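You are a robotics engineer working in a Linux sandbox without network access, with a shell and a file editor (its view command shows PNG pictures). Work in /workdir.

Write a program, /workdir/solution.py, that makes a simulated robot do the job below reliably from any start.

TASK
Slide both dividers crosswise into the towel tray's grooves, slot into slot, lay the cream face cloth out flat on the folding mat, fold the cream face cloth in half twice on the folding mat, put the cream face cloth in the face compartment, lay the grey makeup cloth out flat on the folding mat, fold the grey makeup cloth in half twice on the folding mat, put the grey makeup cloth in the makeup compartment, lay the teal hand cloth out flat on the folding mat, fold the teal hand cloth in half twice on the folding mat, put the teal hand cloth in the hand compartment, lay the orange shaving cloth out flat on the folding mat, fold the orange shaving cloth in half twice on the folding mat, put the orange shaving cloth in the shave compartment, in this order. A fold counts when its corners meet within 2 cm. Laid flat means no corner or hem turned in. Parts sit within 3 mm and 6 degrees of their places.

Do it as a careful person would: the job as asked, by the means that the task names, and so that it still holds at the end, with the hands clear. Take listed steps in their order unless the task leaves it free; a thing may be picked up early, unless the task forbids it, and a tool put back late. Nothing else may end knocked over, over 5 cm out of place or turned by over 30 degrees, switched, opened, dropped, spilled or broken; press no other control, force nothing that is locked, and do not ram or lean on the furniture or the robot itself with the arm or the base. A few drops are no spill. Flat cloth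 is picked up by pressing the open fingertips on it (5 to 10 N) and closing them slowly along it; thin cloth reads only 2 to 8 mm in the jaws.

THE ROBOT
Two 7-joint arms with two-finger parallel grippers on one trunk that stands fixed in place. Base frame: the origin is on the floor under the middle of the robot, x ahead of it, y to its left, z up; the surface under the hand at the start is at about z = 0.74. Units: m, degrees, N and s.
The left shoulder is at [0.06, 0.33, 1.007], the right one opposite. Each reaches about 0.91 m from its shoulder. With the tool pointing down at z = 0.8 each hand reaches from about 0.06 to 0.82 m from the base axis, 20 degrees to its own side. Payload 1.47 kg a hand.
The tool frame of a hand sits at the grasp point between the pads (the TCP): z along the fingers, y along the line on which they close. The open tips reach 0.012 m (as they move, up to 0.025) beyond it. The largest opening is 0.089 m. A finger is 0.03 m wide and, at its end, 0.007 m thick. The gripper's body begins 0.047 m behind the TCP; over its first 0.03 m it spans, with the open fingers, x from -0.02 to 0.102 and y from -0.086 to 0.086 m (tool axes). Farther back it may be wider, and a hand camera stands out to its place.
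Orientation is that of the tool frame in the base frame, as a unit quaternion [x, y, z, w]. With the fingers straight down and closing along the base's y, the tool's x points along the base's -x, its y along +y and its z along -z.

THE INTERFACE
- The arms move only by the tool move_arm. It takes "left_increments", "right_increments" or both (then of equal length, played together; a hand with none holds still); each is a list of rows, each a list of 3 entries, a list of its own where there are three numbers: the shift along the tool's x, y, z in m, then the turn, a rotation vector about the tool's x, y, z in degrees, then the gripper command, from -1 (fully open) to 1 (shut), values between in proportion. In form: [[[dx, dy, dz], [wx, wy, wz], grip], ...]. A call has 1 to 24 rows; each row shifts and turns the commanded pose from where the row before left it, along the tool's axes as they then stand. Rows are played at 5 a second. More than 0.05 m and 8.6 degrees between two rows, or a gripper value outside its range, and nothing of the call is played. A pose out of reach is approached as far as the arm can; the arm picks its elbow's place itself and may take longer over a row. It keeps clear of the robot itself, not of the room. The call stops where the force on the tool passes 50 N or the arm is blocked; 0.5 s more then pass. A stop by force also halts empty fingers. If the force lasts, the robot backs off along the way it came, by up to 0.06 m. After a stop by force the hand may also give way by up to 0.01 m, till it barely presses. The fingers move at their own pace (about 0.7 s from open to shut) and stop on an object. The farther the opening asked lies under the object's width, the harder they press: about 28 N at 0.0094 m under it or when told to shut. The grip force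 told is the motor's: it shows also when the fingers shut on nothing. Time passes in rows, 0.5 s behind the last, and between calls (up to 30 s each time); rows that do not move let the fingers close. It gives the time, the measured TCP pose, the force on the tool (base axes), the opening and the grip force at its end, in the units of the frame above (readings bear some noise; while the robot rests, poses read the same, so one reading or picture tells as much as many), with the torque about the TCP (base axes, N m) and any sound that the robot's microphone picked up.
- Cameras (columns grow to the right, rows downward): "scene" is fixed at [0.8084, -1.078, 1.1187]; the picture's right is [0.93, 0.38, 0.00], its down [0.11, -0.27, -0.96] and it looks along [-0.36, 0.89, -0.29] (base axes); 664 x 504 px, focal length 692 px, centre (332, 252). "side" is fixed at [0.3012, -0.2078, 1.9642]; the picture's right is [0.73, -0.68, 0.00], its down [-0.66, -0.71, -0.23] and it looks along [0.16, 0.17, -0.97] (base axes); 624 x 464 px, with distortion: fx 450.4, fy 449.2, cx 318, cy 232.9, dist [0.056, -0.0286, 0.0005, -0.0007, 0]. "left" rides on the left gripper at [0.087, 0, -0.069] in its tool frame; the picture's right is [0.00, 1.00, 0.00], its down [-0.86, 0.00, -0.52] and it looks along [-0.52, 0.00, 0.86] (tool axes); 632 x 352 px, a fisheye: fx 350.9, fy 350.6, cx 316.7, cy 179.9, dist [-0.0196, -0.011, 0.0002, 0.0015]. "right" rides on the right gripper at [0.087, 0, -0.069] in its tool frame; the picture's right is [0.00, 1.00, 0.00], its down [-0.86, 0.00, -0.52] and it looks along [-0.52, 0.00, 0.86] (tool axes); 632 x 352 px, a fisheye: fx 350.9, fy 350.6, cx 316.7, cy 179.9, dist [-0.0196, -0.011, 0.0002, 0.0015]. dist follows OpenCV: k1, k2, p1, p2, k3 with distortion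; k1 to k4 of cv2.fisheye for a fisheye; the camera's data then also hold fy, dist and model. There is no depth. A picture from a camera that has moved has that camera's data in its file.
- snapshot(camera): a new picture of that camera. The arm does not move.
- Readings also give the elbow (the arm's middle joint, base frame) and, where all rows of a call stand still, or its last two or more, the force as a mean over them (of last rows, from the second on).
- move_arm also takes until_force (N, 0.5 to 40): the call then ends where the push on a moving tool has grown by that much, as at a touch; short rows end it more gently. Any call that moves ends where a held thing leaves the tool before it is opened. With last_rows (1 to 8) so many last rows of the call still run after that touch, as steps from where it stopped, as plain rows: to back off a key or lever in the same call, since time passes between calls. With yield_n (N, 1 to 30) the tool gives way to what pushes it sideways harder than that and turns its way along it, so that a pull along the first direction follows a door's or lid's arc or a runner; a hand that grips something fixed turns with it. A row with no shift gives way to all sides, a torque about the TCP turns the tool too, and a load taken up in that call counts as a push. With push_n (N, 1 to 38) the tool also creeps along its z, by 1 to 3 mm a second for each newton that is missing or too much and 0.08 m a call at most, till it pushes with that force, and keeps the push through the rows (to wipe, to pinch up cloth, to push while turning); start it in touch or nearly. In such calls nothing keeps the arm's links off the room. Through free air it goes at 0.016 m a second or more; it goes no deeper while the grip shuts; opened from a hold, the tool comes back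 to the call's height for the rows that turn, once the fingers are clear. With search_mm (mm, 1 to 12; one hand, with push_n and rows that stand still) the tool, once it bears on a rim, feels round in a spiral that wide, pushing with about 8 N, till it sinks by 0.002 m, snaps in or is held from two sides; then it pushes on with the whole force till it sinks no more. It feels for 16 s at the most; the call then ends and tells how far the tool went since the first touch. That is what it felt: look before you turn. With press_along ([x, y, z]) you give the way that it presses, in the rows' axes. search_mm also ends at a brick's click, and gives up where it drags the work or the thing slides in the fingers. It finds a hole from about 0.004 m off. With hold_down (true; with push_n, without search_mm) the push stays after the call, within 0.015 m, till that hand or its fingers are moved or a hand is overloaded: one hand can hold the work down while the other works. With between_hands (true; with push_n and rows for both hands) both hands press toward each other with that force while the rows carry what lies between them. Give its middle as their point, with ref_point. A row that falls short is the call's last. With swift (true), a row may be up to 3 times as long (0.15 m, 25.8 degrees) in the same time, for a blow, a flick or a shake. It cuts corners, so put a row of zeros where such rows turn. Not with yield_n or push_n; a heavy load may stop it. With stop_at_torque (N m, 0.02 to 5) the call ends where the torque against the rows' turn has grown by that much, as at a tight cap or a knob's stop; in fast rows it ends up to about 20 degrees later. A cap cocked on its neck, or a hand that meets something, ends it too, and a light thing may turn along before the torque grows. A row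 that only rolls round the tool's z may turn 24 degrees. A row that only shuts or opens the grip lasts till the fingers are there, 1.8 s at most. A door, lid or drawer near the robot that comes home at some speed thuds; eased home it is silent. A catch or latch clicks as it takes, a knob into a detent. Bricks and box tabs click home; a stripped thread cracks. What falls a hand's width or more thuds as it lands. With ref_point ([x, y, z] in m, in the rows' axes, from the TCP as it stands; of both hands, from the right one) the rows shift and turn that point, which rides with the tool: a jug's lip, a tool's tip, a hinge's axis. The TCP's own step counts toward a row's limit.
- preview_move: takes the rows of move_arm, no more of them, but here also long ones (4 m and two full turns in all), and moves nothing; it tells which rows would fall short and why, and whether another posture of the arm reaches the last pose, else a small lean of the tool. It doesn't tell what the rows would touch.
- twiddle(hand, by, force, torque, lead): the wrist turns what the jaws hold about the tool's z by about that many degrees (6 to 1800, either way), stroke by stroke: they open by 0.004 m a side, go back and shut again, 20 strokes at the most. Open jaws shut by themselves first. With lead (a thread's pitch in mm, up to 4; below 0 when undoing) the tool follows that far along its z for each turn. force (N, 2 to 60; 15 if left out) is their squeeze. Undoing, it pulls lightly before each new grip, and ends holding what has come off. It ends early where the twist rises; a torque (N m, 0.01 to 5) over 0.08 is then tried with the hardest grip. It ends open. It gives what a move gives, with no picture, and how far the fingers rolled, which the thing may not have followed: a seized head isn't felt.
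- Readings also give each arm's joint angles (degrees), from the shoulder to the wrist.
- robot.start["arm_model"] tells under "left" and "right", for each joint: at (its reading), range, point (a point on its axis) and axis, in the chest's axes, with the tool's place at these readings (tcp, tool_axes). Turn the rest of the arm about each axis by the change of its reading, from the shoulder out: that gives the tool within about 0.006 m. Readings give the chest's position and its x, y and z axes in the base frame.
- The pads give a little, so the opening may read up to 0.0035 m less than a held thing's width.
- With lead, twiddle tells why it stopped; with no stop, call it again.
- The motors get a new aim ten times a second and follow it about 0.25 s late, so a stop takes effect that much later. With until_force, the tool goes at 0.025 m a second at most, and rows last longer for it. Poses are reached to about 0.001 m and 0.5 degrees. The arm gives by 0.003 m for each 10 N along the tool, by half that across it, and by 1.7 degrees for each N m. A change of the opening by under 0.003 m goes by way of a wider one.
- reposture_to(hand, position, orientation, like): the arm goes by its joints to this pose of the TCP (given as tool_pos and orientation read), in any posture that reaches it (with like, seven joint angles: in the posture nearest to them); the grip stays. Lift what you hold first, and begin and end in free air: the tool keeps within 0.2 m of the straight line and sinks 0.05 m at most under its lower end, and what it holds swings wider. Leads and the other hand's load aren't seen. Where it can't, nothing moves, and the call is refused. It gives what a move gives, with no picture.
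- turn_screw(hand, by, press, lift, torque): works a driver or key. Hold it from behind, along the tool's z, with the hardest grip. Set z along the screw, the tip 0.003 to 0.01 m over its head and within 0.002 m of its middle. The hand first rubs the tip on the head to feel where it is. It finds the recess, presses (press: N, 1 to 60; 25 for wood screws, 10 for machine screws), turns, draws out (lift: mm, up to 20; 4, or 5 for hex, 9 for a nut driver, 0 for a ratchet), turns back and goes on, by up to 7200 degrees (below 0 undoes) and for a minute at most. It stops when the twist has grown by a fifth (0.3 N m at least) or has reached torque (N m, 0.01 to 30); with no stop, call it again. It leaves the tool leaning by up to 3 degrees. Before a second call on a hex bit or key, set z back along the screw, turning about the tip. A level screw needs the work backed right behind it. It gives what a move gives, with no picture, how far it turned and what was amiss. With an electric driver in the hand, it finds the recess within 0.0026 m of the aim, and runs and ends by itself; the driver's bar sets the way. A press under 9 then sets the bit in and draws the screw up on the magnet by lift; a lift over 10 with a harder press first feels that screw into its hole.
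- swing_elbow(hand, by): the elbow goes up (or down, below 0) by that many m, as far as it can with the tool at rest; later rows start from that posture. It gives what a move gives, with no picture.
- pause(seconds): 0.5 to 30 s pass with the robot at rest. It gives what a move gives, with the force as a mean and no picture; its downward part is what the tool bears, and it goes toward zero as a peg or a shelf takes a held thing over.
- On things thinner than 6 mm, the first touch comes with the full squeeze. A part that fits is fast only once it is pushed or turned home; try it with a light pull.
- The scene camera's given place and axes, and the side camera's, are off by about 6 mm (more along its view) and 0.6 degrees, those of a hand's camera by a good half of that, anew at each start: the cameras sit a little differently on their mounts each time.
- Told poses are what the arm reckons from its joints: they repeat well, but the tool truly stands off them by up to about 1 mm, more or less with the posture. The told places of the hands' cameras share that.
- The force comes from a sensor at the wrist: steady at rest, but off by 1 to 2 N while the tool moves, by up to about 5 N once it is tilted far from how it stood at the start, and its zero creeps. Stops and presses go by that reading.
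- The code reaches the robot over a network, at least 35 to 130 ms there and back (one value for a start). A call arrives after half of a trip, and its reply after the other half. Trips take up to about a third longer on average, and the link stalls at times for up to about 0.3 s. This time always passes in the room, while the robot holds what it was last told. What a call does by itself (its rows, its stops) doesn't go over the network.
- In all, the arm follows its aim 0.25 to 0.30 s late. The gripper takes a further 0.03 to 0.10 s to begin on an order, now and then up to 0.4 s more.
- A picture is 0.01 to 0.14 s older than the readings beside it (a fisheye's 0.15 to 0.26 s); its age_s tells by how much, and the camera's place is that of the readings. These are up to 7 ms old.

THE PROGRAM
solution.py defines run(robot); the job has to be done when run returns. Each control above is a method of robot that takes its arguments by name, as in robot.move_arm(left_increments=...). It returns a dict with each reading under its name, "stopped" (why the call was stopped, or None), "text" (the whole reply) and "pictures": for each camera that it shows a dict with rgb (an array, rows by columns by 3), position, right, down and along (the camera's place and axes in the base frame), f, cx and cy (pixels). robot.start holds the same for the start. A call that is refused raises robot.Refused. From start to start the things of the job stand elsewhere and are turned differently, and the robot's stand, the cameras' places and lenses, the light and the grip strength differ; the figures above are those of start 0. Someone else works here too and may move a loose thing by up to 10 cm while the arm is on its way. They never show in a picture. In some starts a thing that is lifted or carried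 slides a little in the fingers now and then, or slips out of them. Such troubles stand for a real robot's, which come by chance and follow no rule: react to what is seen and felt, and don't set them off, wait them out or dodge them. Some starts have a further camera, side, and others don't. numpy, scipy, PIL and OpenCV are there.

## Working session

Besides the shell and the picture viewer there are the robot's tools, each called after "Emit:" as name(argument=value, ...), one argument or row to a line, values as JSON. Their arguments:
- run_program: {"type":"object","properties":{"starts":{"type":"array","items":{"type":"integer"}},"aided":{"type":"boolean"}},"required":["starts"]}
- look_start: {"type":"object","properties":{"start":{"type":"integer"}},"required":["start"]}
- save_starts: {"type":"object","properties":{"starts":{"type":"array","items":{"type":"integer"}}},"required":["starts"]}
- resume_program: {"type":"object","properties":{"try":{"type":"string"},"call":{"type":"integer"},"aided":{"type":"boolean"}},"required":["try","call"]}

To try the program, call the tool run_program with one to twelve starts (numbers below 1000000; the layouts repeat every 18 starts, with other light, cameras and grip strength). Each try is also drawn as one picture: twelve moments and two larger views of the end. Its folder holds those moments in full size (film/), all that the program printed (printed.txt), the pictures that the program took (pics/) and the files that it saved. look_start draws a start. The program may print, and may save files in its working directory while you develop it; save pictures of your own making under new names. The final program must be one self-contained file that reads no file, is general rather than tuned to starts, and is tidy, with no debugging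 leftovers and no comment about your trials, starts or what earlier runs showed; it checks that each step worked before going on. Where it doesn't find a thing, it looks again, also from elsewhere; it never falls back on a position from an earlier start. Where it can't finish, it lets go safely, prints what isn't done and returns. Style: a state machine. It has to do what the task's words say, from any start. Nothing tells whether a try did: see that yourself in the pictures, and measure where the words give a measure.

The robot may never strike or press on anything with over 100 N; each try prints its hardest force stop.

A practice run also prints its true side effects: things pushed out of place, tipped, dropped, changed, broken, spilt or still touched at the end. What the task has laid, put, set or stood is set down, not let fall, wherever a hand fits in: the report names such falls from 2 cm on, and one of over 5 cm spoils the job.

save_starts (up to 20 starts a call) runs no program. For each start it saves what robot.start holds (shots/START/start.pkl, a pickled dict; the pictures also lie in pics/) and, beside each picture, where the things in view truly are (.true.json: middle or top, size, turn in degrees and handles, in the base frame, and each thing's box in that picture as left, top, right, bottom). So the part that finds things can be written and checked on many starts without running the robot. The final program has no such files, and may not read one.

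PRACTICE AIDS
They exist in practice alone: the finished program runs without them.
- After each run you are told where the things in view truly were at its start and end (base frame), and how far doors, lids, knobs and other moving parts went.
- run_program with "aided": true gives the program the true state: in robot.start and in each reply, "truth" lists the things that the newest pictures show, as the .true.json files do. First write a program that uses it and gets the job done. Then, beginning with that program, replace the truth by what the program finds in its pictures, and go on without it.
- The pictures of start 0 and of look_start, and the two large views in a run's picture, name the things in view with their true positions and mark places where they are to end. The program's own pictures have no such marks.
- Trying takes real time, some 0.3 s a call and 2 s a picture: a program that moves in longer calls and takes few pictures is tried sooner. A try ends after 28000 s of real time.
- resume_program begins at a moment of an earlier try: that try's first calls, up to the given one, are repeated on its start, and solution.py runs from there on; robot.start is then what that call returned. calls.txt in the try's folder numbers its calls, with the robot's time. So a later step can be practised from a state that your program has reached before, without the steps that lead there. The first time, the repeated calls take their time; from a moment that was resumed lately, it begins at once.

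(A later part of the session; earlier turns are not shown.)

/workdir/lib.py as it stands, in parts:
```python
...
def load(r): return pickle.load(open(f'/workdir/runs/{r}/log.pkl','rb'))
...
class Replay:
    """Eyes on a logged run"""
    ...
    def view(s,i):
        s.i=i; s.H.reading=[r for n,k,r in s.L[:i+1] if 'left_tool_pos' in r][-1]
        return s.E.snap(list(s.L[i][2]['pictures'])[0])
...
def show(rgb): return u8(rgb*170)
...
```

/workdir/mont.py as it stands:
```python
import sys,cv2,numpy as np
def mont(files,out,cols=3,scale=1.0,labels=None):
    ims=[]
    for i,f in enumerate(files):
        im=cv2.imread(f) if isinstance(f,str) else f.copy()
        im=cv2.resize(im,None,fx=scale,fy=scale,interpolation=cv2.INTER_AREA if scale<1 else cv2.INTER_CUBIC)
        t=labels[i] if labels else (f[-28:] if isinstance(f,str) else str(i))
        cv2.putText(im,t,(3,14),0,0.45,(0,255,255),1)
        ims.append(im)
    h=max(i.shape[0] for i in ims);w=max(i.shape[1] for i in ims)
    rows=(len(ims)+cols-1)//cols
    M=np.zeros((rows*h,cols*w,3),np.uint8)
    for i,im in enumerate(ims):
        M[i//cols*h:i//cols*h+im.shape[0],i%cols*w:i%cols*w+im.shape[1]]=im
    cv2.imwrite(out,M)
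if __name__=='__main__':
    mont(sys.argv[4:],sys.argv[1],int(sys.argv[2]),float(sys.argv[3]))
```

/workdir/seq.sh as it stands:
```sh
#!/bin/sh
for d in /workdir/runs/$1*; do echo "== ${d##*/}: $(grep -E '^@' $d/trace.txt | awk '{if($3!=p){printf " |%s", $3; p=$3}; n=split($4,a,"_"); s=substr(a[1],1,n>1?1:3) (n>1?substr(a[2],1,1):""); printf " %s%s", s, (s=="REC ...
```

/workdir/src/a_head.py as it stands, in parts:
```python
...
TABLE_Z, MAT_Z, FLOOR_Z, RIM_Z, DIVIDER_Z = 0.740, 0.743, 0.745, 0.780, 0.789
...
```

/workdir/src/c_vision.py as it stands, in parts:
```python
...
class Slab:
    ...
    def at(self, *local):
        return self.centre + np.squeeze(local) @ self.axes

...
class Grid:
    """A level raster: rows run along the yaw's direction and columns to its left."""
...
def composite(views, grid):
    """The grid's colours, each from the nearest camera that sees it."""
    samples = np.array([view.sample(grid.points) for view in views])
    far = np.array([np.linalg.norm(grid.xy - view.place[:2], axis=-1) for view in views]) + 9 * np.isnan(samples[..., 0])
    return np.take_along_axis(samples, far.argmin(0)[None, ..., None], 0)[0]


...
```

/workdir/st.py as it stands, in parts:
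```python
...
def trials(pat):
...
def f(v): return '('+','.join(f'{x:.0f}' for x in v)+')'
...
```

Emit:
run_program(
  starts=[3112,3113,3114,3115,3116,3117],
  aided=true,
)

```text
start 3112: the program ran to its end; ended at 615 s after 322 calls; force stops 0; side effects: none; picture: runs/025_start3112/film.png
truly, at the start (base frame, m): short tray divider middle [0.695, -0.32, 0.766], turned -90.0 degrees; long tray divider middle [0.735, -0.32, 0.766], turned -90.0 degrees; cream face cloth middle [0.401, 0.401, 0.76], its own corners [[0.329, 0.329, 0.743], [0.423, 0.364, 0.743], [0.499, 0.387, 0.745], [0.328, 0.507, 0.749]], 35% lying open; folding mat top [0.415, 0.1, 0.743], turned -90.0 degrees; face compartment top [0.389, -0.205, 0.745], turned -90.0 degrees; grey makeup cloth middle [0.689, 0.469, 0.76], its own corners [[0.749, 0.384, 0.764], [0.731, 0.485, 0.743], [0.717, 0.567, 0.746], [0.582, 0.405, 0.749]], 35% lying open; makeup compartment top [0.389, -0.376, 0.745], turned -90.0 degrees; teal hand cloth middle [0.698, 0.219, 0.758], its own corners [[0.704, 0.313, 0.757], [0.749, 0.213, 0.743], [0.559, 0.175, 0.747], [0.776, 0.14, 0.743]], 37% lying open; hand compartment top [0.57, -0.205, 0.745], turned -90.0 degrees; orange shaving cloth middle [0.646, -0.011, 0.759], its own corners [[0.585, 0.069, 0.743], [0.601, -0.026, 0.743], [0.6, -0.101, 0.745], [0.772, 0.032, 0.749]], 39% lying open; shave compartment top [0.57, -0.376, 0.745], turned -90.0 degrees
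truly, at the end (base frame, m): short tray divider middle [0.491, -0.261, 0.767], turned -90.0 degrees; long tray divider middle [0.491, -0.261, 0.768], turned 0.0 degrees; cream face cloth middle [0.386, -0.179, 0.759], its own corners [[0.338, -0.112, 0.777], [0.353, -0.118, 0.784], [0.346, -0.135, 0.79], [0.34, -0.122, 0.762]], 28% lying open; folding mat top [0.415, 0.1, 0.743], turned -90.0 degrees; face compartment top [0.4, -0.176, 0.745], turned -90.0 degrees; grey makeup cloth middle [0.401, -0.363, 0.757], its own corners [[0.362, -0.294, 0.763], [0.341, -0.311, 0.775], [0.332, -0.304, 0.749], [0.356, -0.296, 0.759]], 29% lying open; makeup compartment top [0.4, -0.347, 0.745], turned -90.0 degrees; teal hand cloth middle [0.58, -0.186, 0.76], its own corners [[0.542, -0.116, 0.763], [0.54, -0.12, 0.755], [0.52, -0.122, 0.748], [0.52, -0.126, 0.765]], 26% lying open; hand compartment top [0.581, -0.176, 0.745], turned -90.0 degrees; orange shaving cloth middle [0.578, -0.367, 0.761], its own corners [[0.518, -0.306, 0.759], [0.52, -0.298, 0.754], [0.52, -0.313, 0.748], [0.496, -0.361, 0.756]], 28% lying open; shave compartment top [0.581, -0.347, 0.745], turned -90.0 degrees; bamboo towel tray middle [0.49, -0.261, 0.76], turned -90.0 degrees
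wall 2012 began 18:48:32

start 3113: the program ran to its end; ended at 587 s after 304 calls; force stops 0; side effects: none; picture: runs/025_start3113/film.png
truly, at the start (base frame, m): short tray divider middle [0.645, -0.27, 0.766], turned -90.0 degrees; long tray divider middle [0.685, -0.27, 0.766], turned -90.0 degrees; cream face cloth middle [0.328, 0.457, 0.759], its own corners [[0.256, 0.397, 0.743], [0.353, 0.396, 0.744], [0.414, 0.408, 0.743], [0.281, 0.578, 0.748]], 38% lying open; folding mat top [0.365, 0.15, 0.743], turned -90.0 degrees; face compartment top [0.34, -0.155, 0.745], turned -90.0 degrees; grey makeup cloth middle [0.654, 0.494, 0.759], its own corners [[0.708, 0.42, 0.743], [0.692, 0.505, 0.743], [0.701, 0.58, 0.744], [0.535, 0.443, 0.748]], 37% lying open; makeup compartment top [0.34, -0.325, 0.745], turned -90.0 degrees; teal hand cloth middle [0.624, 0.282, 0.758], its own corners [[0.635, 0.38, 0.751], [0.672, 0.273, 0.743], [0.487, 0.241, 0.746], [0.71, 0.195, 0.746]], 41% lying open; hand compartment top [0.521, -0.155, 0.745], turned -90.0 degrees; orange shaving cloth middle [0.596, 0.047, 0.76], its own corners [[0.536, 0.106, 0.744], [0.554, 0.032, 0.743], [0.553, -0.046, 0.746], [0.723, 0.087, 0.748]], 37% lying open; shave compartment top [0.521, -0.325, 0.745], turned -90.0 degrees; bamboo towel tray middle [0.43, -0.24, 0.76], turned -90.0 degrees
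truly, at the end (base frame, m): short tray divider middle [0.437, -0.241, 0.767], turned -90.0 degrees; long tray divider middle [0.437, -0.24, 0.767], turned 0.0 degrees; cream face cloth middle [0.34, -0.167, 0.759], its own corners [[0.286, -0.102, 0.759], [0.287, -0.097, 0.753], [0.291, -0.109, 0.748], [0.261, -0.139, 0.754]], 28% lying open; folding mat top [0.365, 0.15, 0.743], turned -90.0 degrees; face compartment top [0.346, -0.155, 0.745], turned -90.0 degrees; grey makeup cloth middle [0.347, -0.336, 0.759], its own corners [[0.316, -0.256, 0.751], [0.288, -0.268, 0.754], [0.287, -0.289, 0.768], [0.284, -0.272, 0.748]], 29% lying open; makeup compartment top [0.346, -0.326, 0.745], turned -90.0 degrees; teal hand cloth middle [0.511, -0.17, 0.761], its own corners [[0.479, -0.107, 0.756], [0.467, -0.107, 0.758], [0.454, -0.119, 0.765], [0.461, -0.098, 0.748]], 25% lying open; hand compartment top [0.527, -0.155, 0.745], turned -90.0 degrees; orange shaving cloth middle [0.525, -0.338, 0.759], its own corners [[0.466, -0.279, 0.768], [0.469, -0.276, 0.763], [0.466, -0.287, 0.754], [0.461, -0.282, 0.749]], 25% lying open; shave compartment top [0.527, -0.326, 0.745], turned -90.0 degrees; bamboo towel tray middle [0.436, -0.241, 0.76], turned -90.0 degrees
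wall 1933 began 18:48:40

start 3114: the program ran to its end; ended at 620 s after 323 calls; force stops 0; side effects: none; picture: runs/025_start3114/film.png
truly, at the start (base frame, m): short tray divider middle [0.695, -0.37, 0.766], turned -90.0 degrees; long tray divider middle [0.735, -0.37, 0.766], turned -90.0 degrees; cream face cloth middle [0.365, 0.347, 0.758], its own corners [[0.293, 0.293, 0.743], [0.389, 0.271, 0.744], [0.455, 0.288, 0.743], [0.33, 0.472, 0.748]], 40% lying open; folding mat top [0.415, 0.05, 0.743], turned -90.0 degrees; face compartment top [0.389, -0.255, 0.745], turned -90.0 degrees; grey makeup cloth middle [0.69, 0.414, 0.76], its own corners [[0.758, 0.331, 0.743], [0.731, 0.436, 0.743], [0.71, 0.511, 0.746], [0.582, 0.347, 0.749]], 35% lying open; makeup compartment top [0.389, -0.426, 0.745], turned -90.0 degrees; teal hand cloth middle [0.663, 0.178, 0.758], its own corners [[0.659, 0.261, 0.747], [0.713, 0.177, 0.743], [0.532, 0.115, 0.747], [0.755, 0.107, 0.745]], 39% lying open; hand compartment top [0.57, -0.255, 0.745], turned -90.0 degrees; orange shaving cloth middle [0.646, -0.061, 0.759], its own corners [[0.585, 0.019, 0.743], [0.601, -0.076, 0.743], [0.6, -0.151, 0.745], [0.772, -0.018, 0.749]], 39% lying open; shave compartment top [0.57, -0.426, 0.745], turned -90.0 degrees; bamboo towel tray middle [0.48, -0.34, 0.76], turned -90.0 degrees
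truly, at the end (base frame, m): short tray divider middle [0.486, -0.327, 0.767], turned -89.0 degrees; long tray divider middle [0.486, -0.327, 0.767], turned 1.0 degrees; cream face cloth middle [0.399, -0.253, 0.758], its own corners [[0.329, -0.206, 0.763], [0.367, -0.191, 0.768], [0.338, -0.192, 0.755], [0.333, -0.186, 0.751]], 28% lying open; folding mat top [0.415, 0.05, 0.743], turned -90.0 degrees; face compartment top [0.393, -0.243, 0.745], turned -89.0 degrees; grey makeup cloth middle [0.395, -0.428, 0.758], its own corners [[0.355, -0.373, 0.756], [0.349, -0.364, 0.76], [0.334, -0.37, 0.768], [0.316, -0.378, 0.751]], 29% lying open; makeup compartment top [0.397, -0.414, 0.745], turned -89.0 degrees; teal hand cloth middle [0.568, -0.252, 0.757], its own corners [[0.504, -0.192, 0.76], [0.511, -0.186, 0.756], [0.534, -0.195, 0.753], [0.506, -0.194, 0.748]], 27% lying open; hand compartment top [0.574, -0.24, 0.745], turned -89.0 degrees; orange shaving cloth middle [0.577, -0.426, 0.758], its own corners [[0.511, -0.367, 0.748], [0.548, -0.358, 0.752], [0.517, -0.368, 0.755], [0.513, -0.37, 0.767]], 28% lying open; shave compartment top [0.578, -0.411, 0.745], turned -89.0 degrees; bamboo towel tray middle [0.486, -0.327, 0.76], turned -89.0 degrees
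wall 1954 began 18:48:06

start 3115: the program ran to its end; ended at 667 s after 323 calls; force stops 0; side effects: none; picture: runs/025_start3115/film.png
truly, at the start (base frame, m): short tray divider middle [0.645, -0.32, 0.766], turned -90.0 degrees; long tray divider middle [0.685, -0.32, 0.766], turned -90.0 degrees; cream face cloth middle [0.315, 0.419, 0.76], its own corners [[0.241, 0.363, 0.743], [0.326, 0.382, 0.743], [0.4, 0.372, 0.75], [0.267, 0.539, 0.749]], 37% lying open; folding mat top [0.365, 0.1, 0.743], turned -90.0 degrees; face compartment top [0.339, -0.205, 0.745], turned -90.0 degrees; grey makeup cloth middle [0.6, 0.478, 0.76], its own corners [[0.653, 0.403, 0.743], [0.637, 0.492, 0.743], [0.637, 0.569, 0.744], [0.485, 0.431, 0.748]], 37% lying open; makeup compartment top [0.339, -0.376, 0.745], turned -90.0 degrees; teal hand cloth middle [0.65, 0.234, 0.757], its own corners [[0.654, 0.325, 0.743], [0.709, 0.24, 0.743], [0.524, 0.165, 0.744], [0.746, 0.165, 0.744]], 38% lying open; hand compartment top [0.52, -0.205, 0.745], turned -90.0 degrees; orange shaving cloth middle [0.621, -0.004, 0.759], its own corners [[0.566, 0.079, 0.743], [0.588, -0.021, 0.742], [0.585, -0.096, 0.746], [0.741, 0.049, 0.747]], 37% lying open; shave compartment top [0.52, -0.376, 0.745], turned -90.0 degrees; bamboo towel tray middle [0.43, -0.29, 0.76], turned -90.0 degrees
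truly, at the end (base frame, m): short tray divider middle [0.433, -0.267, 0.767], turned -92.0 degrees; long tray divider middle [0.434, -0.267, 0.767], turned -2.0 degrees; cream face cloth middle [0.337, -0.195, 0.758], its own corners [[0.282, -0.144, 0.771], [0.293, -0.128, 0.769], [0.292, -0.126, 0.758], [0.288, -0.134, 0.754]], 26% lying open; folding mat top [0.365, 0.1, 0.743], turned -90.0 degrees; face compartment top [0.345, -0.179, 0.745], turned -92.0 degrees; grey makeup cloth middle [0.341, -0.369, 0.758], its own corners [[0.284, -0.306, 0.761], [0.283, -0.32, 0.77], [0.281, -0.306, 0.748], [0.281, -0.305, 0.755]], 25% lying open; makeup compartment top [0.339, -0.35, 0.745], turned -92.0 degrees; teal hand cloth middle [0.521, -0.194, 0.759], its own corners [[0.476, -0.128, 0.748], [0.473, -0.123, 0.751], [0.467, -0.129, 0.764], [0.464, -0.146, 0.775]], 24% lying open; hand compartment top [0.526, -0.185, 0.745], turned -92.0 degrees; orange shaving cloth middle [0.514, -0.361, 0.757], its own corners [[0.465, -0.3, 0.769], [0.466, -0.285, 0.761], [0.467, -0.284, 0.748], [0.439, -0.313, 0.753]], 28% lying open; shave compartment top [0.52, -0.356, 0.745], turned -92.0 degrees; bamboo towel tray middle [0.433, -0.267, 0.76], turned -92.0 degrees
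wall 2178 began 18:48:36

start 3116: the program ran to its end; ended at 584 s after 300 calls; force stops 0; side effects: none; picture: runs/025_start3116/film.png
truly, at the start (base frame, m): short tray divider middle [0.695, -0.37, 0.766], turned -90.0 degrees; long tray divider middle [0.735, -0.37, 0.766], turned -90.0 degrees; cream face cloth middle [0.392, 0.36, 0.76], its own corners [[0.319, 0.306, 0.743], [0.413, 0.287, 0.744], [0.477, 0.304, 0.743], [0.361, 0.485, 0.749]], 37% lying open; folding mat top [0.415, 0.05, 0.743], turned -90.0 degrees; face compartment top [0.389, -0.255, 0.745], turned -90.0 degrees; grey makeup cloth middle [0.704, 0.432, 0.759], its own corners [[0.776, 0.376, 0.743], [0.737, 0.461, 0.743], [0.7, 0.536, 0.745], [0.609, 0.341, 0.749]], 38% lying open; makeup compartment top [0.389, -0.426, 0.745], turned -90.0 degrees; teal hand cloth middle [0.688, 0.158, 0.76], its own corners [[0.692, 0.243, 0.765], [0.751, 0.165, 0.743], [0.553, 0.125, 0.748], [0.762, 0.065, 0.746]], 38% lying open; hand compartment top [0.57, -0.255, 0.745], turned -90.0 degrees; orange shaving cloth middle [0.646, -0.061, 0.759], its own corners [[0.585, 0.019, 0.743], [0.601, -0.076, 0.743], [0.6, -0.151, 0.745], [0.772, -0.018, 0.749]], 39% lying open; shave compartment top [0.57, -0.426, 0.745], turned -90.0 degrees; bamboo towel tray middle [0.48, -0.34, 0.76], turned -90.0 degrees
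truly, at the end (base frame, m): short tray divider middle [0.491, -0.316, 0.767], turned -90.0 degrees; long tray divider middle [0.491, -0.316, 0.767], turned 0.0 degrees; cream face cloth middle [0.395, -0.243, 0.758], its own corners [[0.343, -0.182, 0.767], [0.347, -0.167, 0.754], [0.346, -0.176, 0.749], [0.338, -0.19, 0.749]], 27% lying open; folding mat top [0.415, 0.05, 0.743], turned -90.0 degrees; face compartment top [0.401, -0.23, 0.745], turned -90.0 degrees; grey makeup cloth middle [0.382, -0.417, 0.763], its own corners [[0.331, -0.364, 0.767], [0.347, -0.356, 0.776], [0.337, -0.362, 0.787], [0.347, -0.357, 0.762]], 25% lying open; makeup compartment top [0.399, -0.401, 0.745], turned -90.0 degrees; teal hand cloth middle [0.581, -0.247, 0.758], its own corners [[0.538, -0.19, 0.754], [0.52, -0.18, 0.754], [0.514, -0.205, 0.767], [0.521, -0.18, 0.748]], 27% lying open; hand compartment top [0.582, -0.231, 0.745], turned -90.0 degrees; orange shaving cloth middle [0.58, -0.411, 0.758], its own corners [[0.527, -0.346, 0.748], [0.524, -0.343, 0.754], [0.527, -0.348, 0.763], [0.524, -0.362, 0.772]], 27% lying open; shave compartment top [0.58, -0.402, 0.745], turned -90.0 degrees; bamboo towel tray middle [0.491, -0.316, 0.76], turned -90.0 degrees
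wall 1944 began 18:48:38

start 3117: the program ran to its end; ended at 649 s after 338 calls; force stops 0; side effects: none; picture: runs/025_start3117/film.png
truly, at the start (base frame, m): short tray divider middle [0.645, -0.42, 0.766], turned -90.0 degrees; long tray divider middle [0.685, -0.42, 0.766], turned -90.0 degrees; cream face cloth middle [0.333, 0.323, 0.76], its own corners [[0.261, 0.267, 0.743], [0.354, 0.254, 0.744], [0.418, 0.27, 0.743], [0.292, 0.444, 0.748]], 37% lying open; folding mat top [0.365, 0.0, 0.743], turned -90.0 degrees; face compartment top [0.339, -0.304, 0.745], turned -90.0 degrees; grey makeup cloth middle [0.664, 0.337, 0.76], its own corners [[0.716, 0.265, 0.743], [0.734, 0.365, 0.744], [0.717, 0.422, 0.743], [0.546, 0.297, 0.748]], 36% lying open; makeup compartment top [0.339, -0.475, 0.745], turned -90.0 degrees; teal hand cloth middle [0.641, 0.128, 0.759], its own corners [[0.639, 0.209, 0.75], [0.695, 0.125, 0.743], [0.509, 0.09, 0.747], [0.723, 0.044, 0.746]], 37% lying open; hand compartment top [0.52, -0.304, 0.745], turned -90.0 degrees; orange shaving cloth middle [0.596, -0.11, 0.759], its own corners [[0.535, -0.031, 0.743], [0.551, -0.126, 0.743], [0.55, -0.201, 0.745], [0.722, -0.068, 0.749]], 39% lying open; shave compartment top [0.52, -0.475, 0.745], turned -90.0 degrees; bamboo towel tray middle [0.43, -0.39, 0.76], turned -90.0 degrees
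truly, at the end (base frame, m): short tray divider middle [0.437, -0.361, 0.767], turned -90.0 degrees; long tray divider middle [0.437, -0.361, 0.768], turned 0.0 degrees; cream face cloth middle [0.344, -0.285, 0.757], its own corners [[0.284, -0.241, 0.767], [0.285, -0.225, 0.762], [0.285, -0.215, 0.753], [0.288, -0.217, 0.748]], 27% lying open; folding mat top [0.365, 0.0, 0.743], turned -90.0 degrees; face compartment top [0.346, -0.276, 0.745], turned -90.0 degrees; grey makeup cloth middle [0.345, -0.465, 0.759], its own corners [[0.289, -0.395, 0.75], [0.296, -0.4, 0.762], [0.264, -0.435, 0.751], [0.284, -0.423, 0.751]], 28% lying open; makeup compartment top [0.346, -0.447, 0.745], turned -90.0 degrees; teal hand cloth middle [0.512, -0.294, 0.763], its own corners [[0.476, -0.242, 0.754], [0.474, -0.232, 0.784], [0.469, -0.225, 0.773], [0.468, -0.234, 0.761]], 23% lying open; hand compartment top [0.527, -0.275, 0.745], turned -90.0 degrees; orange shaving cloth middle [0.519, -0.462, 0.759], its own corners [[0.474, -0.39, 0.762], [0.464, -0.403, 0.754], [0.468, -0.395, 0.748], [0.464, -0.416, 0.768]], 26% lying open; shave compartment top [0.527, -0.446, 0.745], turned -90.0 degrees; bamboo towel tray middle [0.437, -0.361, 0.76], turned -90.0 degrees
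wall 2091 began 18:48:24
```

```bash
cd /workdir; ./seq.sh 025; python st.py 025 f2 FOLD_AGAIN STOW
```

```text
== 025_start3112:  |short SUR TD ID SD |long TD ID SD |cream CM FC DO OU INS SPR INS FO FA STO |grey CM FC DO OU INS SPR INS SPR INS FO FA STO |teal CM FC DO OU INS SPR INS SPR INS FO FA STO |orange CM FC DO OU INS SPR INS SPR INS FO FA STO |REVIEW ->
== 025_start3113:  |short SUR TD ID SD |long TD ID SD |cream CM CM FC DO OU INS SPR INS FO FA STO |grey CM FC DO OU INS SPR INS FO FA STO |teal CM FC DO OU INS SPR INS FO FA STO |orange CM FC DO OU INS SPR INS FO FA STO |REVIEW ->
== 025_start3114:  |short SUR SUR TD ID SD |long TD ID SD |cream CM CM FC DO OU INS SPR INS FO FA STO |grey CM FC DO OU INS SPR INS FO FA STO |teal CM FC DO OU INS SPR INS FO FA STO |orange CM FC DO OU INS SPR INS FO FA STO |REVIEW ->
== 025_start3115:  |short SUR TD ID SD |long TD ID SD |cream CM FC DO OU INS SPR INS SPR INS FO FA STO |grey CM FC DO OU INS SPR INS SPR INS FO FA STO |teal CM FC DO OU INS SPR INS SPR INS FO FA STO |orange CM FC DO OU INS SPR INS FO FA STO |REVIEW ->
== 025_start3116:  |short SUR TD ID SD |long TD ID SD |cream CM FC DO OU INS SPR INS FO FA STO |grey CM FC DO OU INS SPR INS FO FA STO |teal CM FC DO OU INS SPR INS FO FA STO |orange CM FC DO REC@243 FC DO OU INS SPR INS FO FA STO |REVIEW ->
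== 025_start3117:  |short SUR SUR TD ID SD |long TD ID SD |cream CM FC DO OU INS SPR INS FO FA STO |grey CM FC DO OU INS SPR INS SPR INS FO FA STO |teal CM FC DO OU INS DO OU INS SPR INS FO FA STO |orange CM FC DO OU INS SPR INS FO FA STO |REVIEW ->
{'f2_deep': [0.022, 0.03], 'f2_pat': [0, 1], 'st_off': [0.02, 0.035, 0.05], 'st_deep': [0.036, 0.048], 'st_lean': [0, 25]}
3112 cr 11010 1:(1,4,13)(0,4,13) f:(0,6)(-2,12)(-4,0)=12/26h34 F:(0,6)(-2,11)(-4,0)=11/26h34 S:(-1,9)(12,3)(5,-13)=23/31h49 
3112 gr 00201 1:(19,2,15)(18,2,12) f:(18,2)(18,3)(-1,-20)=30/34h43 F:(18,2)(18,3)(-1,-20)=30/34h43 S:(24,8)(29,9)(8,-7)=30/33h42 
3112 te 11111 1:(20,3,11)(15,5,5) f:(21,6)(16,15)(-3,5)=24/27h40 F:(21,6)(16,14)(-3,4)=24/26h40 S:(21,2)(23,5)(0,-4)=25/28h41 
3112 or 10001 1:(0,1,7)(-1,3,10) f:(1,6)(0,19)(-1,7)=19/24h38 F:(1,6)(0,19)(-1,7)=19/24h38 S:(24,48)(24,63)(22,55)=67/67h47 
3113 cr 11000 1:(3,1,8)(-4,6,8) f:(3,5)(-2,14)(2,8)=14/19h41 F:(3,5)(-2,14)(0,5)=14/18h40 S:(29,30)(26,42)(24,37)=49/49h39 
3113 gr 01200 1:(19,0,9)(2,7,16) f:(20,2)(1,3)(0,-16)=27/31h53 F:(20,2)(1,3)(0,-16)=27/30h51 S:(32,16)(4,4)(3,-17)=44/47h48 
3113 te 00001 1:(22,2,8)(4,7,10) f:(23,5)(3,-3)(-3,-17)=34/34h40 F:(23,5)(3,-3)(-3,-17)=34/34h40 S:(18,-9)(6,-9)(-7,-21)=28/29h43 
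3113 or 10110 1:(4,-4,10)(0,4,10) f:(4,-1)(-2,14)(-3,5)=16/20h40 F:(4,-1)(-2,14)(-3,5)=16/20h40 S:(5,-5)(8,6)(5,3)=11/20h42 
3114 cr 00210 1:(10,1,6)(33,6,4) f:(9,0)(34,0)(0,-15)=37/38h45 F:(9,0)(34,0)(0,-15)=37/38h45 S:(5,-7)(34,-6)(-4,-20)=40/41h43 
3114 gr 11100 1:(17,1,12)(10,6,14) f:(16,2)(9,12)(-2,2)=18/22h37 F:(16,2)(9,12)(-3,2)=19/22h37 S:(40,3)(33,13)(19,7)=40/40h40 
3114 te 11100 1:(25,3,7)(-1,6,6) f:(25,4)(-1,6)(-1,1)=26/27h39 F:(25,3)(-1,6)(-3,-1)=28/29h38 S:(27,-1)(4,8)(-2,2)=29/30h39 
3114 or 01101 1:(34,7,13)(1,11,14) f:(34,10)(-2,-5)(-5,-10)=44/45h42 F:(34,10)(-2,-5)(-5,-9)=43/44h43 S:(37,9)(6,-1)(2,-3)=38/40h46 
3115 cr 01001 1:(2,5,9)(3,10,20) f:(1,4)(-1,3)(-2,-15)=19/22h43 F:(0,4)(-2,3)(-5,-16)=21/24h42 S:(4,8)(4,6)(-7,-10)=21/24h42 
3115 gr 00211 1:(0,3,16)(-6,7,9) f:(-2,4)(0,6)(5,-7)=14/23h44 F:(-2,4)(0,6)(5,-7)=14/23h44 S:(0,1)(3,0)(2,-14)=15/26h41 
3115 te 01210 1:(-8,1,11)(-5,5,11) f:(-8,2)(-10,0)(-6,-15)=17/26h47 F:(-8,2)(-10,0)(-7,-16)=18/27h47 S:(-3,5)(-9,-1)(-12,-18)=25/35h45 
3115 or 11100 1:(1,0,6)(-3,4,12) f:(4,5)(5,18)(7,9)=19/22h40 F:(3,5)(4,18)(5,8)=18/22h40 S:(28,29)(27,28)(26,13)=40/41h41 
3116 cr 11210 1:(4,1,8)(-6,5,12) f:(4,5)(2,18)(6,9)=18/22h39 F:(4,5)(2,18)(5,8)=18/21h39 S:(8,13)(9,22)(5,8)=24/24h43 
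3116 gr 11001 1:(-6,-4,16)(7,10,17) f:(-10,-3)(-2,4)(-8,-5)=11/30h37 F:(-10,-3)(-2,4)(-8,-6)=12/29h37 S:(-16,-7)(0,1)(-10,-5)=18/26h47 
3116 te 00211 1:(19,-5,7)(1,-4,11) f:(19,-3)(-3,3)(-5,-19)=29/31h45 F:(19,-3)(-3,3)(-5,-19)=29/31h45 S:(17,-10)(-1,0)(-7,-25)=28/32h38 
3116 or 00110 1:(0,3,13)(-2,8,14) f:(-1,5)(-4,-2)(-1,-11)=16/23h46 F:(-1,5)(-4,-2)(-1,-11)=16/23h46 S:(-3,3)(0,-2)(-3,-16)=19/29h45 
3117 cr 00210 1:(-9,0,9)(-4,6,11) f:(-7,3)(-9,-2)(-4,-17)=20/26h46 F:(-7,3)(-9,-2)(-4,-17)=20/26h46 S:(-2,2)(-2,-8)(-3,-23)=25/31h45 
3117 gr 10101 1:(-2,2,13)(-8,6,11) f:(-5,1)(1,23)(7,12)=23/26h40 F:(-5,1)(1,23)(7,12)=23/26h40 S:(20,12)(25,40)(32,36)=48/49h34 
3117 te 10011 1:(-4,3,12)(-10,8,12) f:(-5,5)(-2,17)(6,10)=17/24h34 F:(-5,5)(-2,17)(6,10)=17/24h34 S:(-8,8)(-6,17)(-1,11)=18/32h58 
3117 or 00011 1:(-5,-1,9)(0,3,5) f:(-4,-1)(-1,8)(-3,-18)=26/27h49 F:(-4,-1)(-1,8)(-3,-18)=26/27h49 S:(-4,-8)(6,5)(-4,-21)=28/29h35 
```

```bash
cd /workdir
cat > f1v.py <<'EOF'
from lib import *
import sys,re
from st import trials,f
ims=[];labs=[]; tag=sys.argv[2]
for t in trials(sys.argv[1]):
    if tag not in t['S']: continue
    R=Replay(t['run']); i=t['S'][tag]['call']; idx=[k for k in range(i+1) if R.L[k][0]=='snapshot'][-2:]; c=t['S'][tag]['c']
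    g=Grid(R.E.slabs['mat'].at(-.07,0),(.085,.15),MAT_Z+.008,.001)
    im=composite([R.view(k) for k in idx],g); im=im/np.nanpercentile(im[40:130,50:250].max(-1),90)*1.3
    ims.append(show(im)[::-1,::-1].copy()); labs.append(f"{t['run'][-2:]} {f(c[0]-c[1])}{f(c[3]-c[2])}")
mont(ims[:20],'v/a.png',4,1.0,labs)
EOF
python f1v.py 025 FOLD_ONCE
```

```text
(no output)
```

View /workdir/v/a.png

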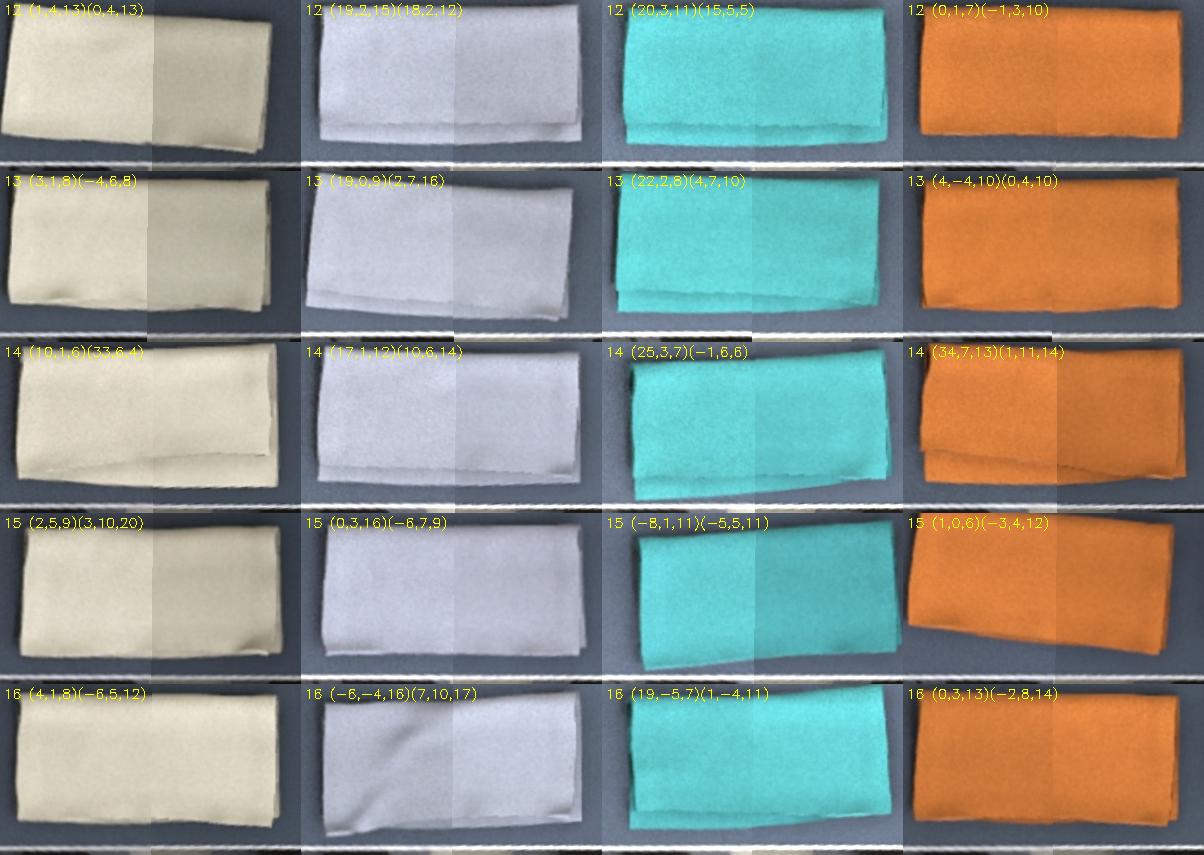

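```bash
cd /workdir && cat > t2.py <<'EOF'
from lib import *
import sys
from st import trials,f
rows=[]
for t in trials(sys.argv[1]):
    S=t['S']
    if 'FOLD_ONCE' not in S: continue
    L=load(t['run'])
    for h,k,n in (('left',0,1),('right',3,2)):
        m=np.array(next(x for r in L for x in r[2].get('truth') or [] if 'folding mat' in x['name'])['top'])
        tcp=lambda tag:(np.array(L[S[tag]['call']][2][h+'_tool_pos'])-m-[0,0,.025])*1e3
        w=lambda tag:L[S[tag]['call']][2][h+'_grip_width']*1e3
        c=lambda tag,k=k:S[tag]['c'][k]
        rows.append(((c('FOLD_ONCE')-c('FOLD_ONCE',n))[0],t['run'][-2:]+t['item'][0]+h[0],f"w{w('pinch'):.1f} {w('held'):.1f} flat{f((c('INSPECT')-tcp('pinch'))[::2])} pinch{f((c('pinch')-tcp('pinch'))[::2])} held{f((c('held')-tcp('held'))[::2])} end{f((c('FOLD_ONCE')-tcp('held'))[::2])} near{(c('FOLD_ONCE',n)-c('INSPECT',n))[0]:.0f} hand{(tcp('held')-c('INSPECT',n))[0]:.0f}"))
for r in sorted(rows)[::int(sys.argv[2]) if len(sys.argv)>2 else 1]: print(round(r[0]),*r[1:])
EOF
python t2.py 025
```

```text
-10 17tr w4.0 4.0 flat(10,1) pinch(9,-2) held(8,1) end(-29,4) near11 hand30
-9 17cl w6.3 4.0 flat(13,6) pinch(13,4) held(9,3) end(-28,2) near10 hand29
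-8 15tl w3.9 3.9 flat(12,2) pinch(11,1) held(12,2) end(-29,3) near9 hand30
-8 17gr w4.0 4.0 flat(13,-1) pinch(11,-1) held(10,1) end(-27,3) near10 hand29
-6 15gr w7.3 3.9 flat(13,-0) pinch(12,-1) held(11,1) end(-27,1) near7 hand28
-6 16cr w4.0 4.0 flat(11,6) pinch(12,2) held(11,4) end(-28,6) near10 hand32
-6 16gl w7.2 2.8 flat(14,6) pinch(14,0) held(16,4) end(-33,9) near4 hand31
-5 15tr w6.0 6.0 flat(14,8) pinch(14,-0) held(13,5) end(-25,6) near7 hand27
-5 17ol w6.3 6.1 flat(10,10) pinch(10,1) held(11,4) end(-26,3) near10 hand31
-4 13cr w3.9 3.9 flat(11,8) pinch(13,4) held(12,7) end(-26,7) near10 hand32
-4 17tl w4.4 4.4 flat(15,9) pinch(10,-1) held(12,1) end(-22,6) near6 hand24
-4 17cr w6.1 4.4 flat(15,9) pinch(13,2) held(13,3) end(-28,6) near5 hand29
-3 15or w6.0 6.0 flat(10,3) pinch(12,2) held(10,8) end(-29,7) near8 hand34
-2 16or w6.8 4.0 flat(12,1) pinch(12,-1) held(11,3) end(-28,8) near8 hand34
-2 17gl w6.3 4.4 flat(12,-1) pinch(7,-1) held(10,3) end(-23,9) near7 hand28
-1 12or w4.0 4.0 flat(10,6) pinch(11,2) held(12,4) end(-26,5) near9 hand34
-1 14tr w8.0 6.3 flat(11,5) pinch(4,15) held(0,17) end(-23,-1) near9 hand31
0 12cr w4.3 4.3 flat(12,-1) pinch(8,-1) held(8,4) end(-29,7) near8 hand37
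0 12ol w4.0 4.0 flat(10,5) pinch(11,-0) held(12,2) end(-24,4) near11 hand35
0 13or w6.0 5.7 flat(11,7) pinch(13,4) held(13,9) end(-26,5) near9 hand35
0 15gl w6.5 6.0 flat(13,-1) pinch(9,-1) held(9,2) end(-25,9) near6 hand31
0 16ol w4.0 4.0 flat(15,4) pinch(14,1) held(14,5) end(-24,7) near9 hand33
0 17or w6.7 4.0 flat(14,6) pinch(13,4) held(8,2) end(-27,1) near5 hand32
1 12cl w5.9 5.6 flat(13,2) pinch(13,-1) held(15,3) end(-19,6) near10 hand30
1 14or w6.7 4.0 flat(12,3) pinch(11,-1) held(10,2) end(-26,7) near9 hand36
1 15ol w7.5 3.9 flat(15,9) pinch(16,5) held(14,2) end(-24,0) near3 hand28
1 16tr w6.0 6.0 flat(0,7) pinch(17,2) held(19,9) end(-23,5) near4 hand28
2 13gr w6.0 4.7 flat(11,-1) pinch(8,-1) held(10,5) end(-21,10) near9 hand32
2 15cl w6.5 6.0 flat(12,3) pinch(12,-1) held(13,2) end(-21,6) near7 hand30
3 15cr w6.5 6.0 flat(15,8) pinch(15,2) held(17,6) end(-23,16) near4 hand30
3 13cl w6.8 5.7 flat(14,10) pinch(12,0) held(13,3) end(-24,5) near6 hand33
4 13ol w6.8 4.4 flat(13,10) pinch(11,0) held(11,2) end(-25,6) near5 hand34
4 16cl w7.2 4.0 flat(12,8) pinch(6,4) held(6,4) end(-23,6) near7 hand34
4 13tr w5.2 4.7 flat(10,0) pinch(8,0) held(8,7) end(-20,9) near10 hand34
7 16gr w5.2 4.8 flat(10,0) pinch(7,0) held(12,7) end(-17,12) near4 hand28
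10 14cl w6.7 5.7 flat(11,5) pinch(12,-1) held(15,6) end(-18,2) near7 hand35
10 14gr w6.3 5.3 flat(10,-0) pinch(8,2) held(10,5) end(-18,10) near3 hand31
15 12tr w4.7 2.8 flat(8,8) pinch(1,13) held(-6,13) end(-10,3) near3 hand28
17 14gl w5.7 2.7 flat(9,-0) pinch(3,12) held(0,11) end(-10,5) near5 hand32
18 12gr w4.3 4.0 flat(10,3) pinch(5,14) held(-5,12) end(-8,7) near6 hand32
19 12gl w4.3 4.0 flat(12,1) pinch(8,11) held(-1,14) end(-8,8) near3 hand30
19 13gl w4.7 2.9 flat(9,0) pinch(9,3) held(1,5) end(-5,4) near5 hand29
19 16tl w6.4 2.0 flat(8,1) pinch(8,1) held(-6,-0) end(-8,3) near1 hand28
20 12tl w5.9 2.8 flat(9,-1) pinch(5,11) held(-0,14) end(-10,5) near2 hand32
22 13tl w6.5 2.9 flat(10,2) pinch(6,10) held(-0,11) end(-8,3) near2 hand32
25 14tl w4.8 2.7 flat(10,1) pinch(10,-0) held(-6,-0) end(-8,1) near0 hand32
33 14cr w6.1 2.3 flat(6,7) pinch(6,4) held(-3,-0) end(-3,2) near0 hand36
34 14ol w7.1 3.2 flat(8,4) pinch(5,3) held(1,6) end(-2,6) near0 hand36
```

```bash
cd /workdir
cat > t3.py <<'EOF'
from lib import *
import sys
from st import trials,f
rows=[]
for t in sum([trials(a) for a in sys.argv[1:]],[]):
    S=t['S']
    if 'f2' not in S: continue
    L=load(t['run']); h='right'
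    m=np.array(next(x for r in L for x in r[2].get('truth') or [] if 'folding mat' in x['name'])['top'])
    tcp=lambda tag:(np.array(L[S[tag]['call']][2][h+'_tool_pos'])-m-[0,0,.025])*1e3
    w=lambda tag:L[S[tag]['call']][2][h+'_grip_width']*1e3
    c=lambda tag:S[tag]['c']
    y=lambda tag,ref:f(c(tag)[[3,2],1]-tcp(ref)[1])
    rows.append((t['T']['f2_deep'],t['run'][-2:]+t['item'][0],f"w{w('scoop'):.1f} {w('held+'):.1f} pre{y('FOLD_ONCE','scoop')} held{y('held+','held+')} end{y('f2','held+')} low{f((c('f2')-c('FOLD_ONCE'))[[1,0],1])} hand{(tcp('held+')-c('FOLD_ONCE')[1])[1]:.0f} dx{(c('f2')[2]-c('f2')[1])[0]:.0f}"))
for r in sorted(rows): print(*r)
EOF
python t3.py 024 025
```

```text
0.022 12g w4.3 3.7 pre(-1,-3) held(1,-5) end(20,-3) low(0,0) hand-17 dx-1
0.022 13g w4.4 3.6 pre(2,-4) held(17,0) end(22,4) low(0,2) hand-19 dx0
0.022 13t w6.5 3.6 pre(2,-5) held(9,-1) end(12,-2) low(0,3) hand-15 dx-3
0.022 14c w4.4 3.6 pre(-2,-8) held(2,5) end(20,5) low(1,0) hand-19 dx0
0.022 14o w6.7 4.8 pre(0,-10) held(8,2) end(12,7) low(0,3) hand-17 dx-5
0.022 15c w6.5 3.9 pre(-0,-10) held(16,2) end(22,4) low(1,0) hand-18 dx-2
0.022 15g w6.0 4.4 pre(-2,-9) held(14,4) end(20,7) low(0,1) hand-14 dx5
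0.022 15t w6.8 3.9 pre(-5,-10) held(10,-2) end(14,-1) low(0,1) hand-14 dx-6
0.022 16o w6.4 4.0 pre(0,-8) held(10,4) end(15,6) low(1,3) hand-16 dx-1
0.022 16t w6.4 5.2 pre(-10,-6) held(11,-5) end(19,-3) low(0,2) hand-16 dx-5
0.022 17c w6.1 4.0 pre(-4,-10) held(11,0) end(18,3) low(1,4) hand-19 dx-4
0.022 17o w6.3 3.6 pre(-5,-8) held(14,-0) end(27,1) low(0,0) hand-19 dx-3
0.028 06c w7.1 6.4 pre(-3,-13) held(13,4) end(24,10) low(0,1) hand-19 dx-2
0.028 07c w7.6 7.3 pre(-8,-17) held(15,-26) end(17,-23) low(0,0) hand-22 dx6
0.028 10c w6.7 4.8 pre(-3,-12) held(15,5) end(27,13) low(0,-2) hand-19 dx-2
0.028 11c w10.4 10.4 pre(-9,-13) held(-10,-11) end(10,-4) low(0,6) hand-15 dx2
0.028 11g w10.7 10.4 pre(-9,-14) held(-5,-4) end(32,18) low(0,4) hand-26 dx5
0.028 11o w8.1 6.7 pre(-7,-14) held(1,-15) end(13,-9) low(0,-2) hand-14 dx3
0.028 11t w6.3 4.8 pre(-7,-16) held(11,1) end(26,13) low(1,5) hand-22 dx2
0.03 12c w8.7 8.1 pre(-6,-10) held(12,-21) end(34,22) low(0,2) hand-22 dx-4
0.03 12o w8.4 6.5 pre(-12,-15) held(-14,-21) end(38,26) low(0,5) hand-19 dx-1
0.03 12t w9.3 6.8 pre(-9,-14) held(3,-25) end(31,21) low(0,3) hand-16 dx-3
0.03 13c w7.3 7.3 pre(-10,-16) held(13,-24) end(31,25) low(0,4) hand-17 dx2
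0.03 13o w7.5 7.5 pre(-14,-18) held(17,-24) end(34,25) low(1,4) hand-20 dx-3
0.03 14g w10.7 10.7 pre(-9,-15) held(10,-19) end(30,20) low(0,1) hand-18 dx-2
0.03 14t w10.1 10.1 pre(-12,-18) held(-10,-27) end(21,16) low(0,1) hand-15 dx-1
0.03 15o w7.5 7.5 pre(-9,-13) held(22,-18) end(42,33) low(0,5) hand-24 dx7
0.03 16c w8.0 8.0 pre(-12,-16) held(17,-22) end(37,28) low(0,4) hand-19 dx6
0.03 16g w8.0 8.0 pre(-6,-16) held(19,-31) end(24,15) low(0,1) hand-20 dx-8
0.03 17g w8.0 8.0 pre(-12,-18) held(21,-20) end(37,26) low(-3,-4) hand-17 dx7
0.03 17t w7.6 7.6 pre(-6,-14) held(21,-18) end(35,28) low(0,2) hand-18 dx6
```

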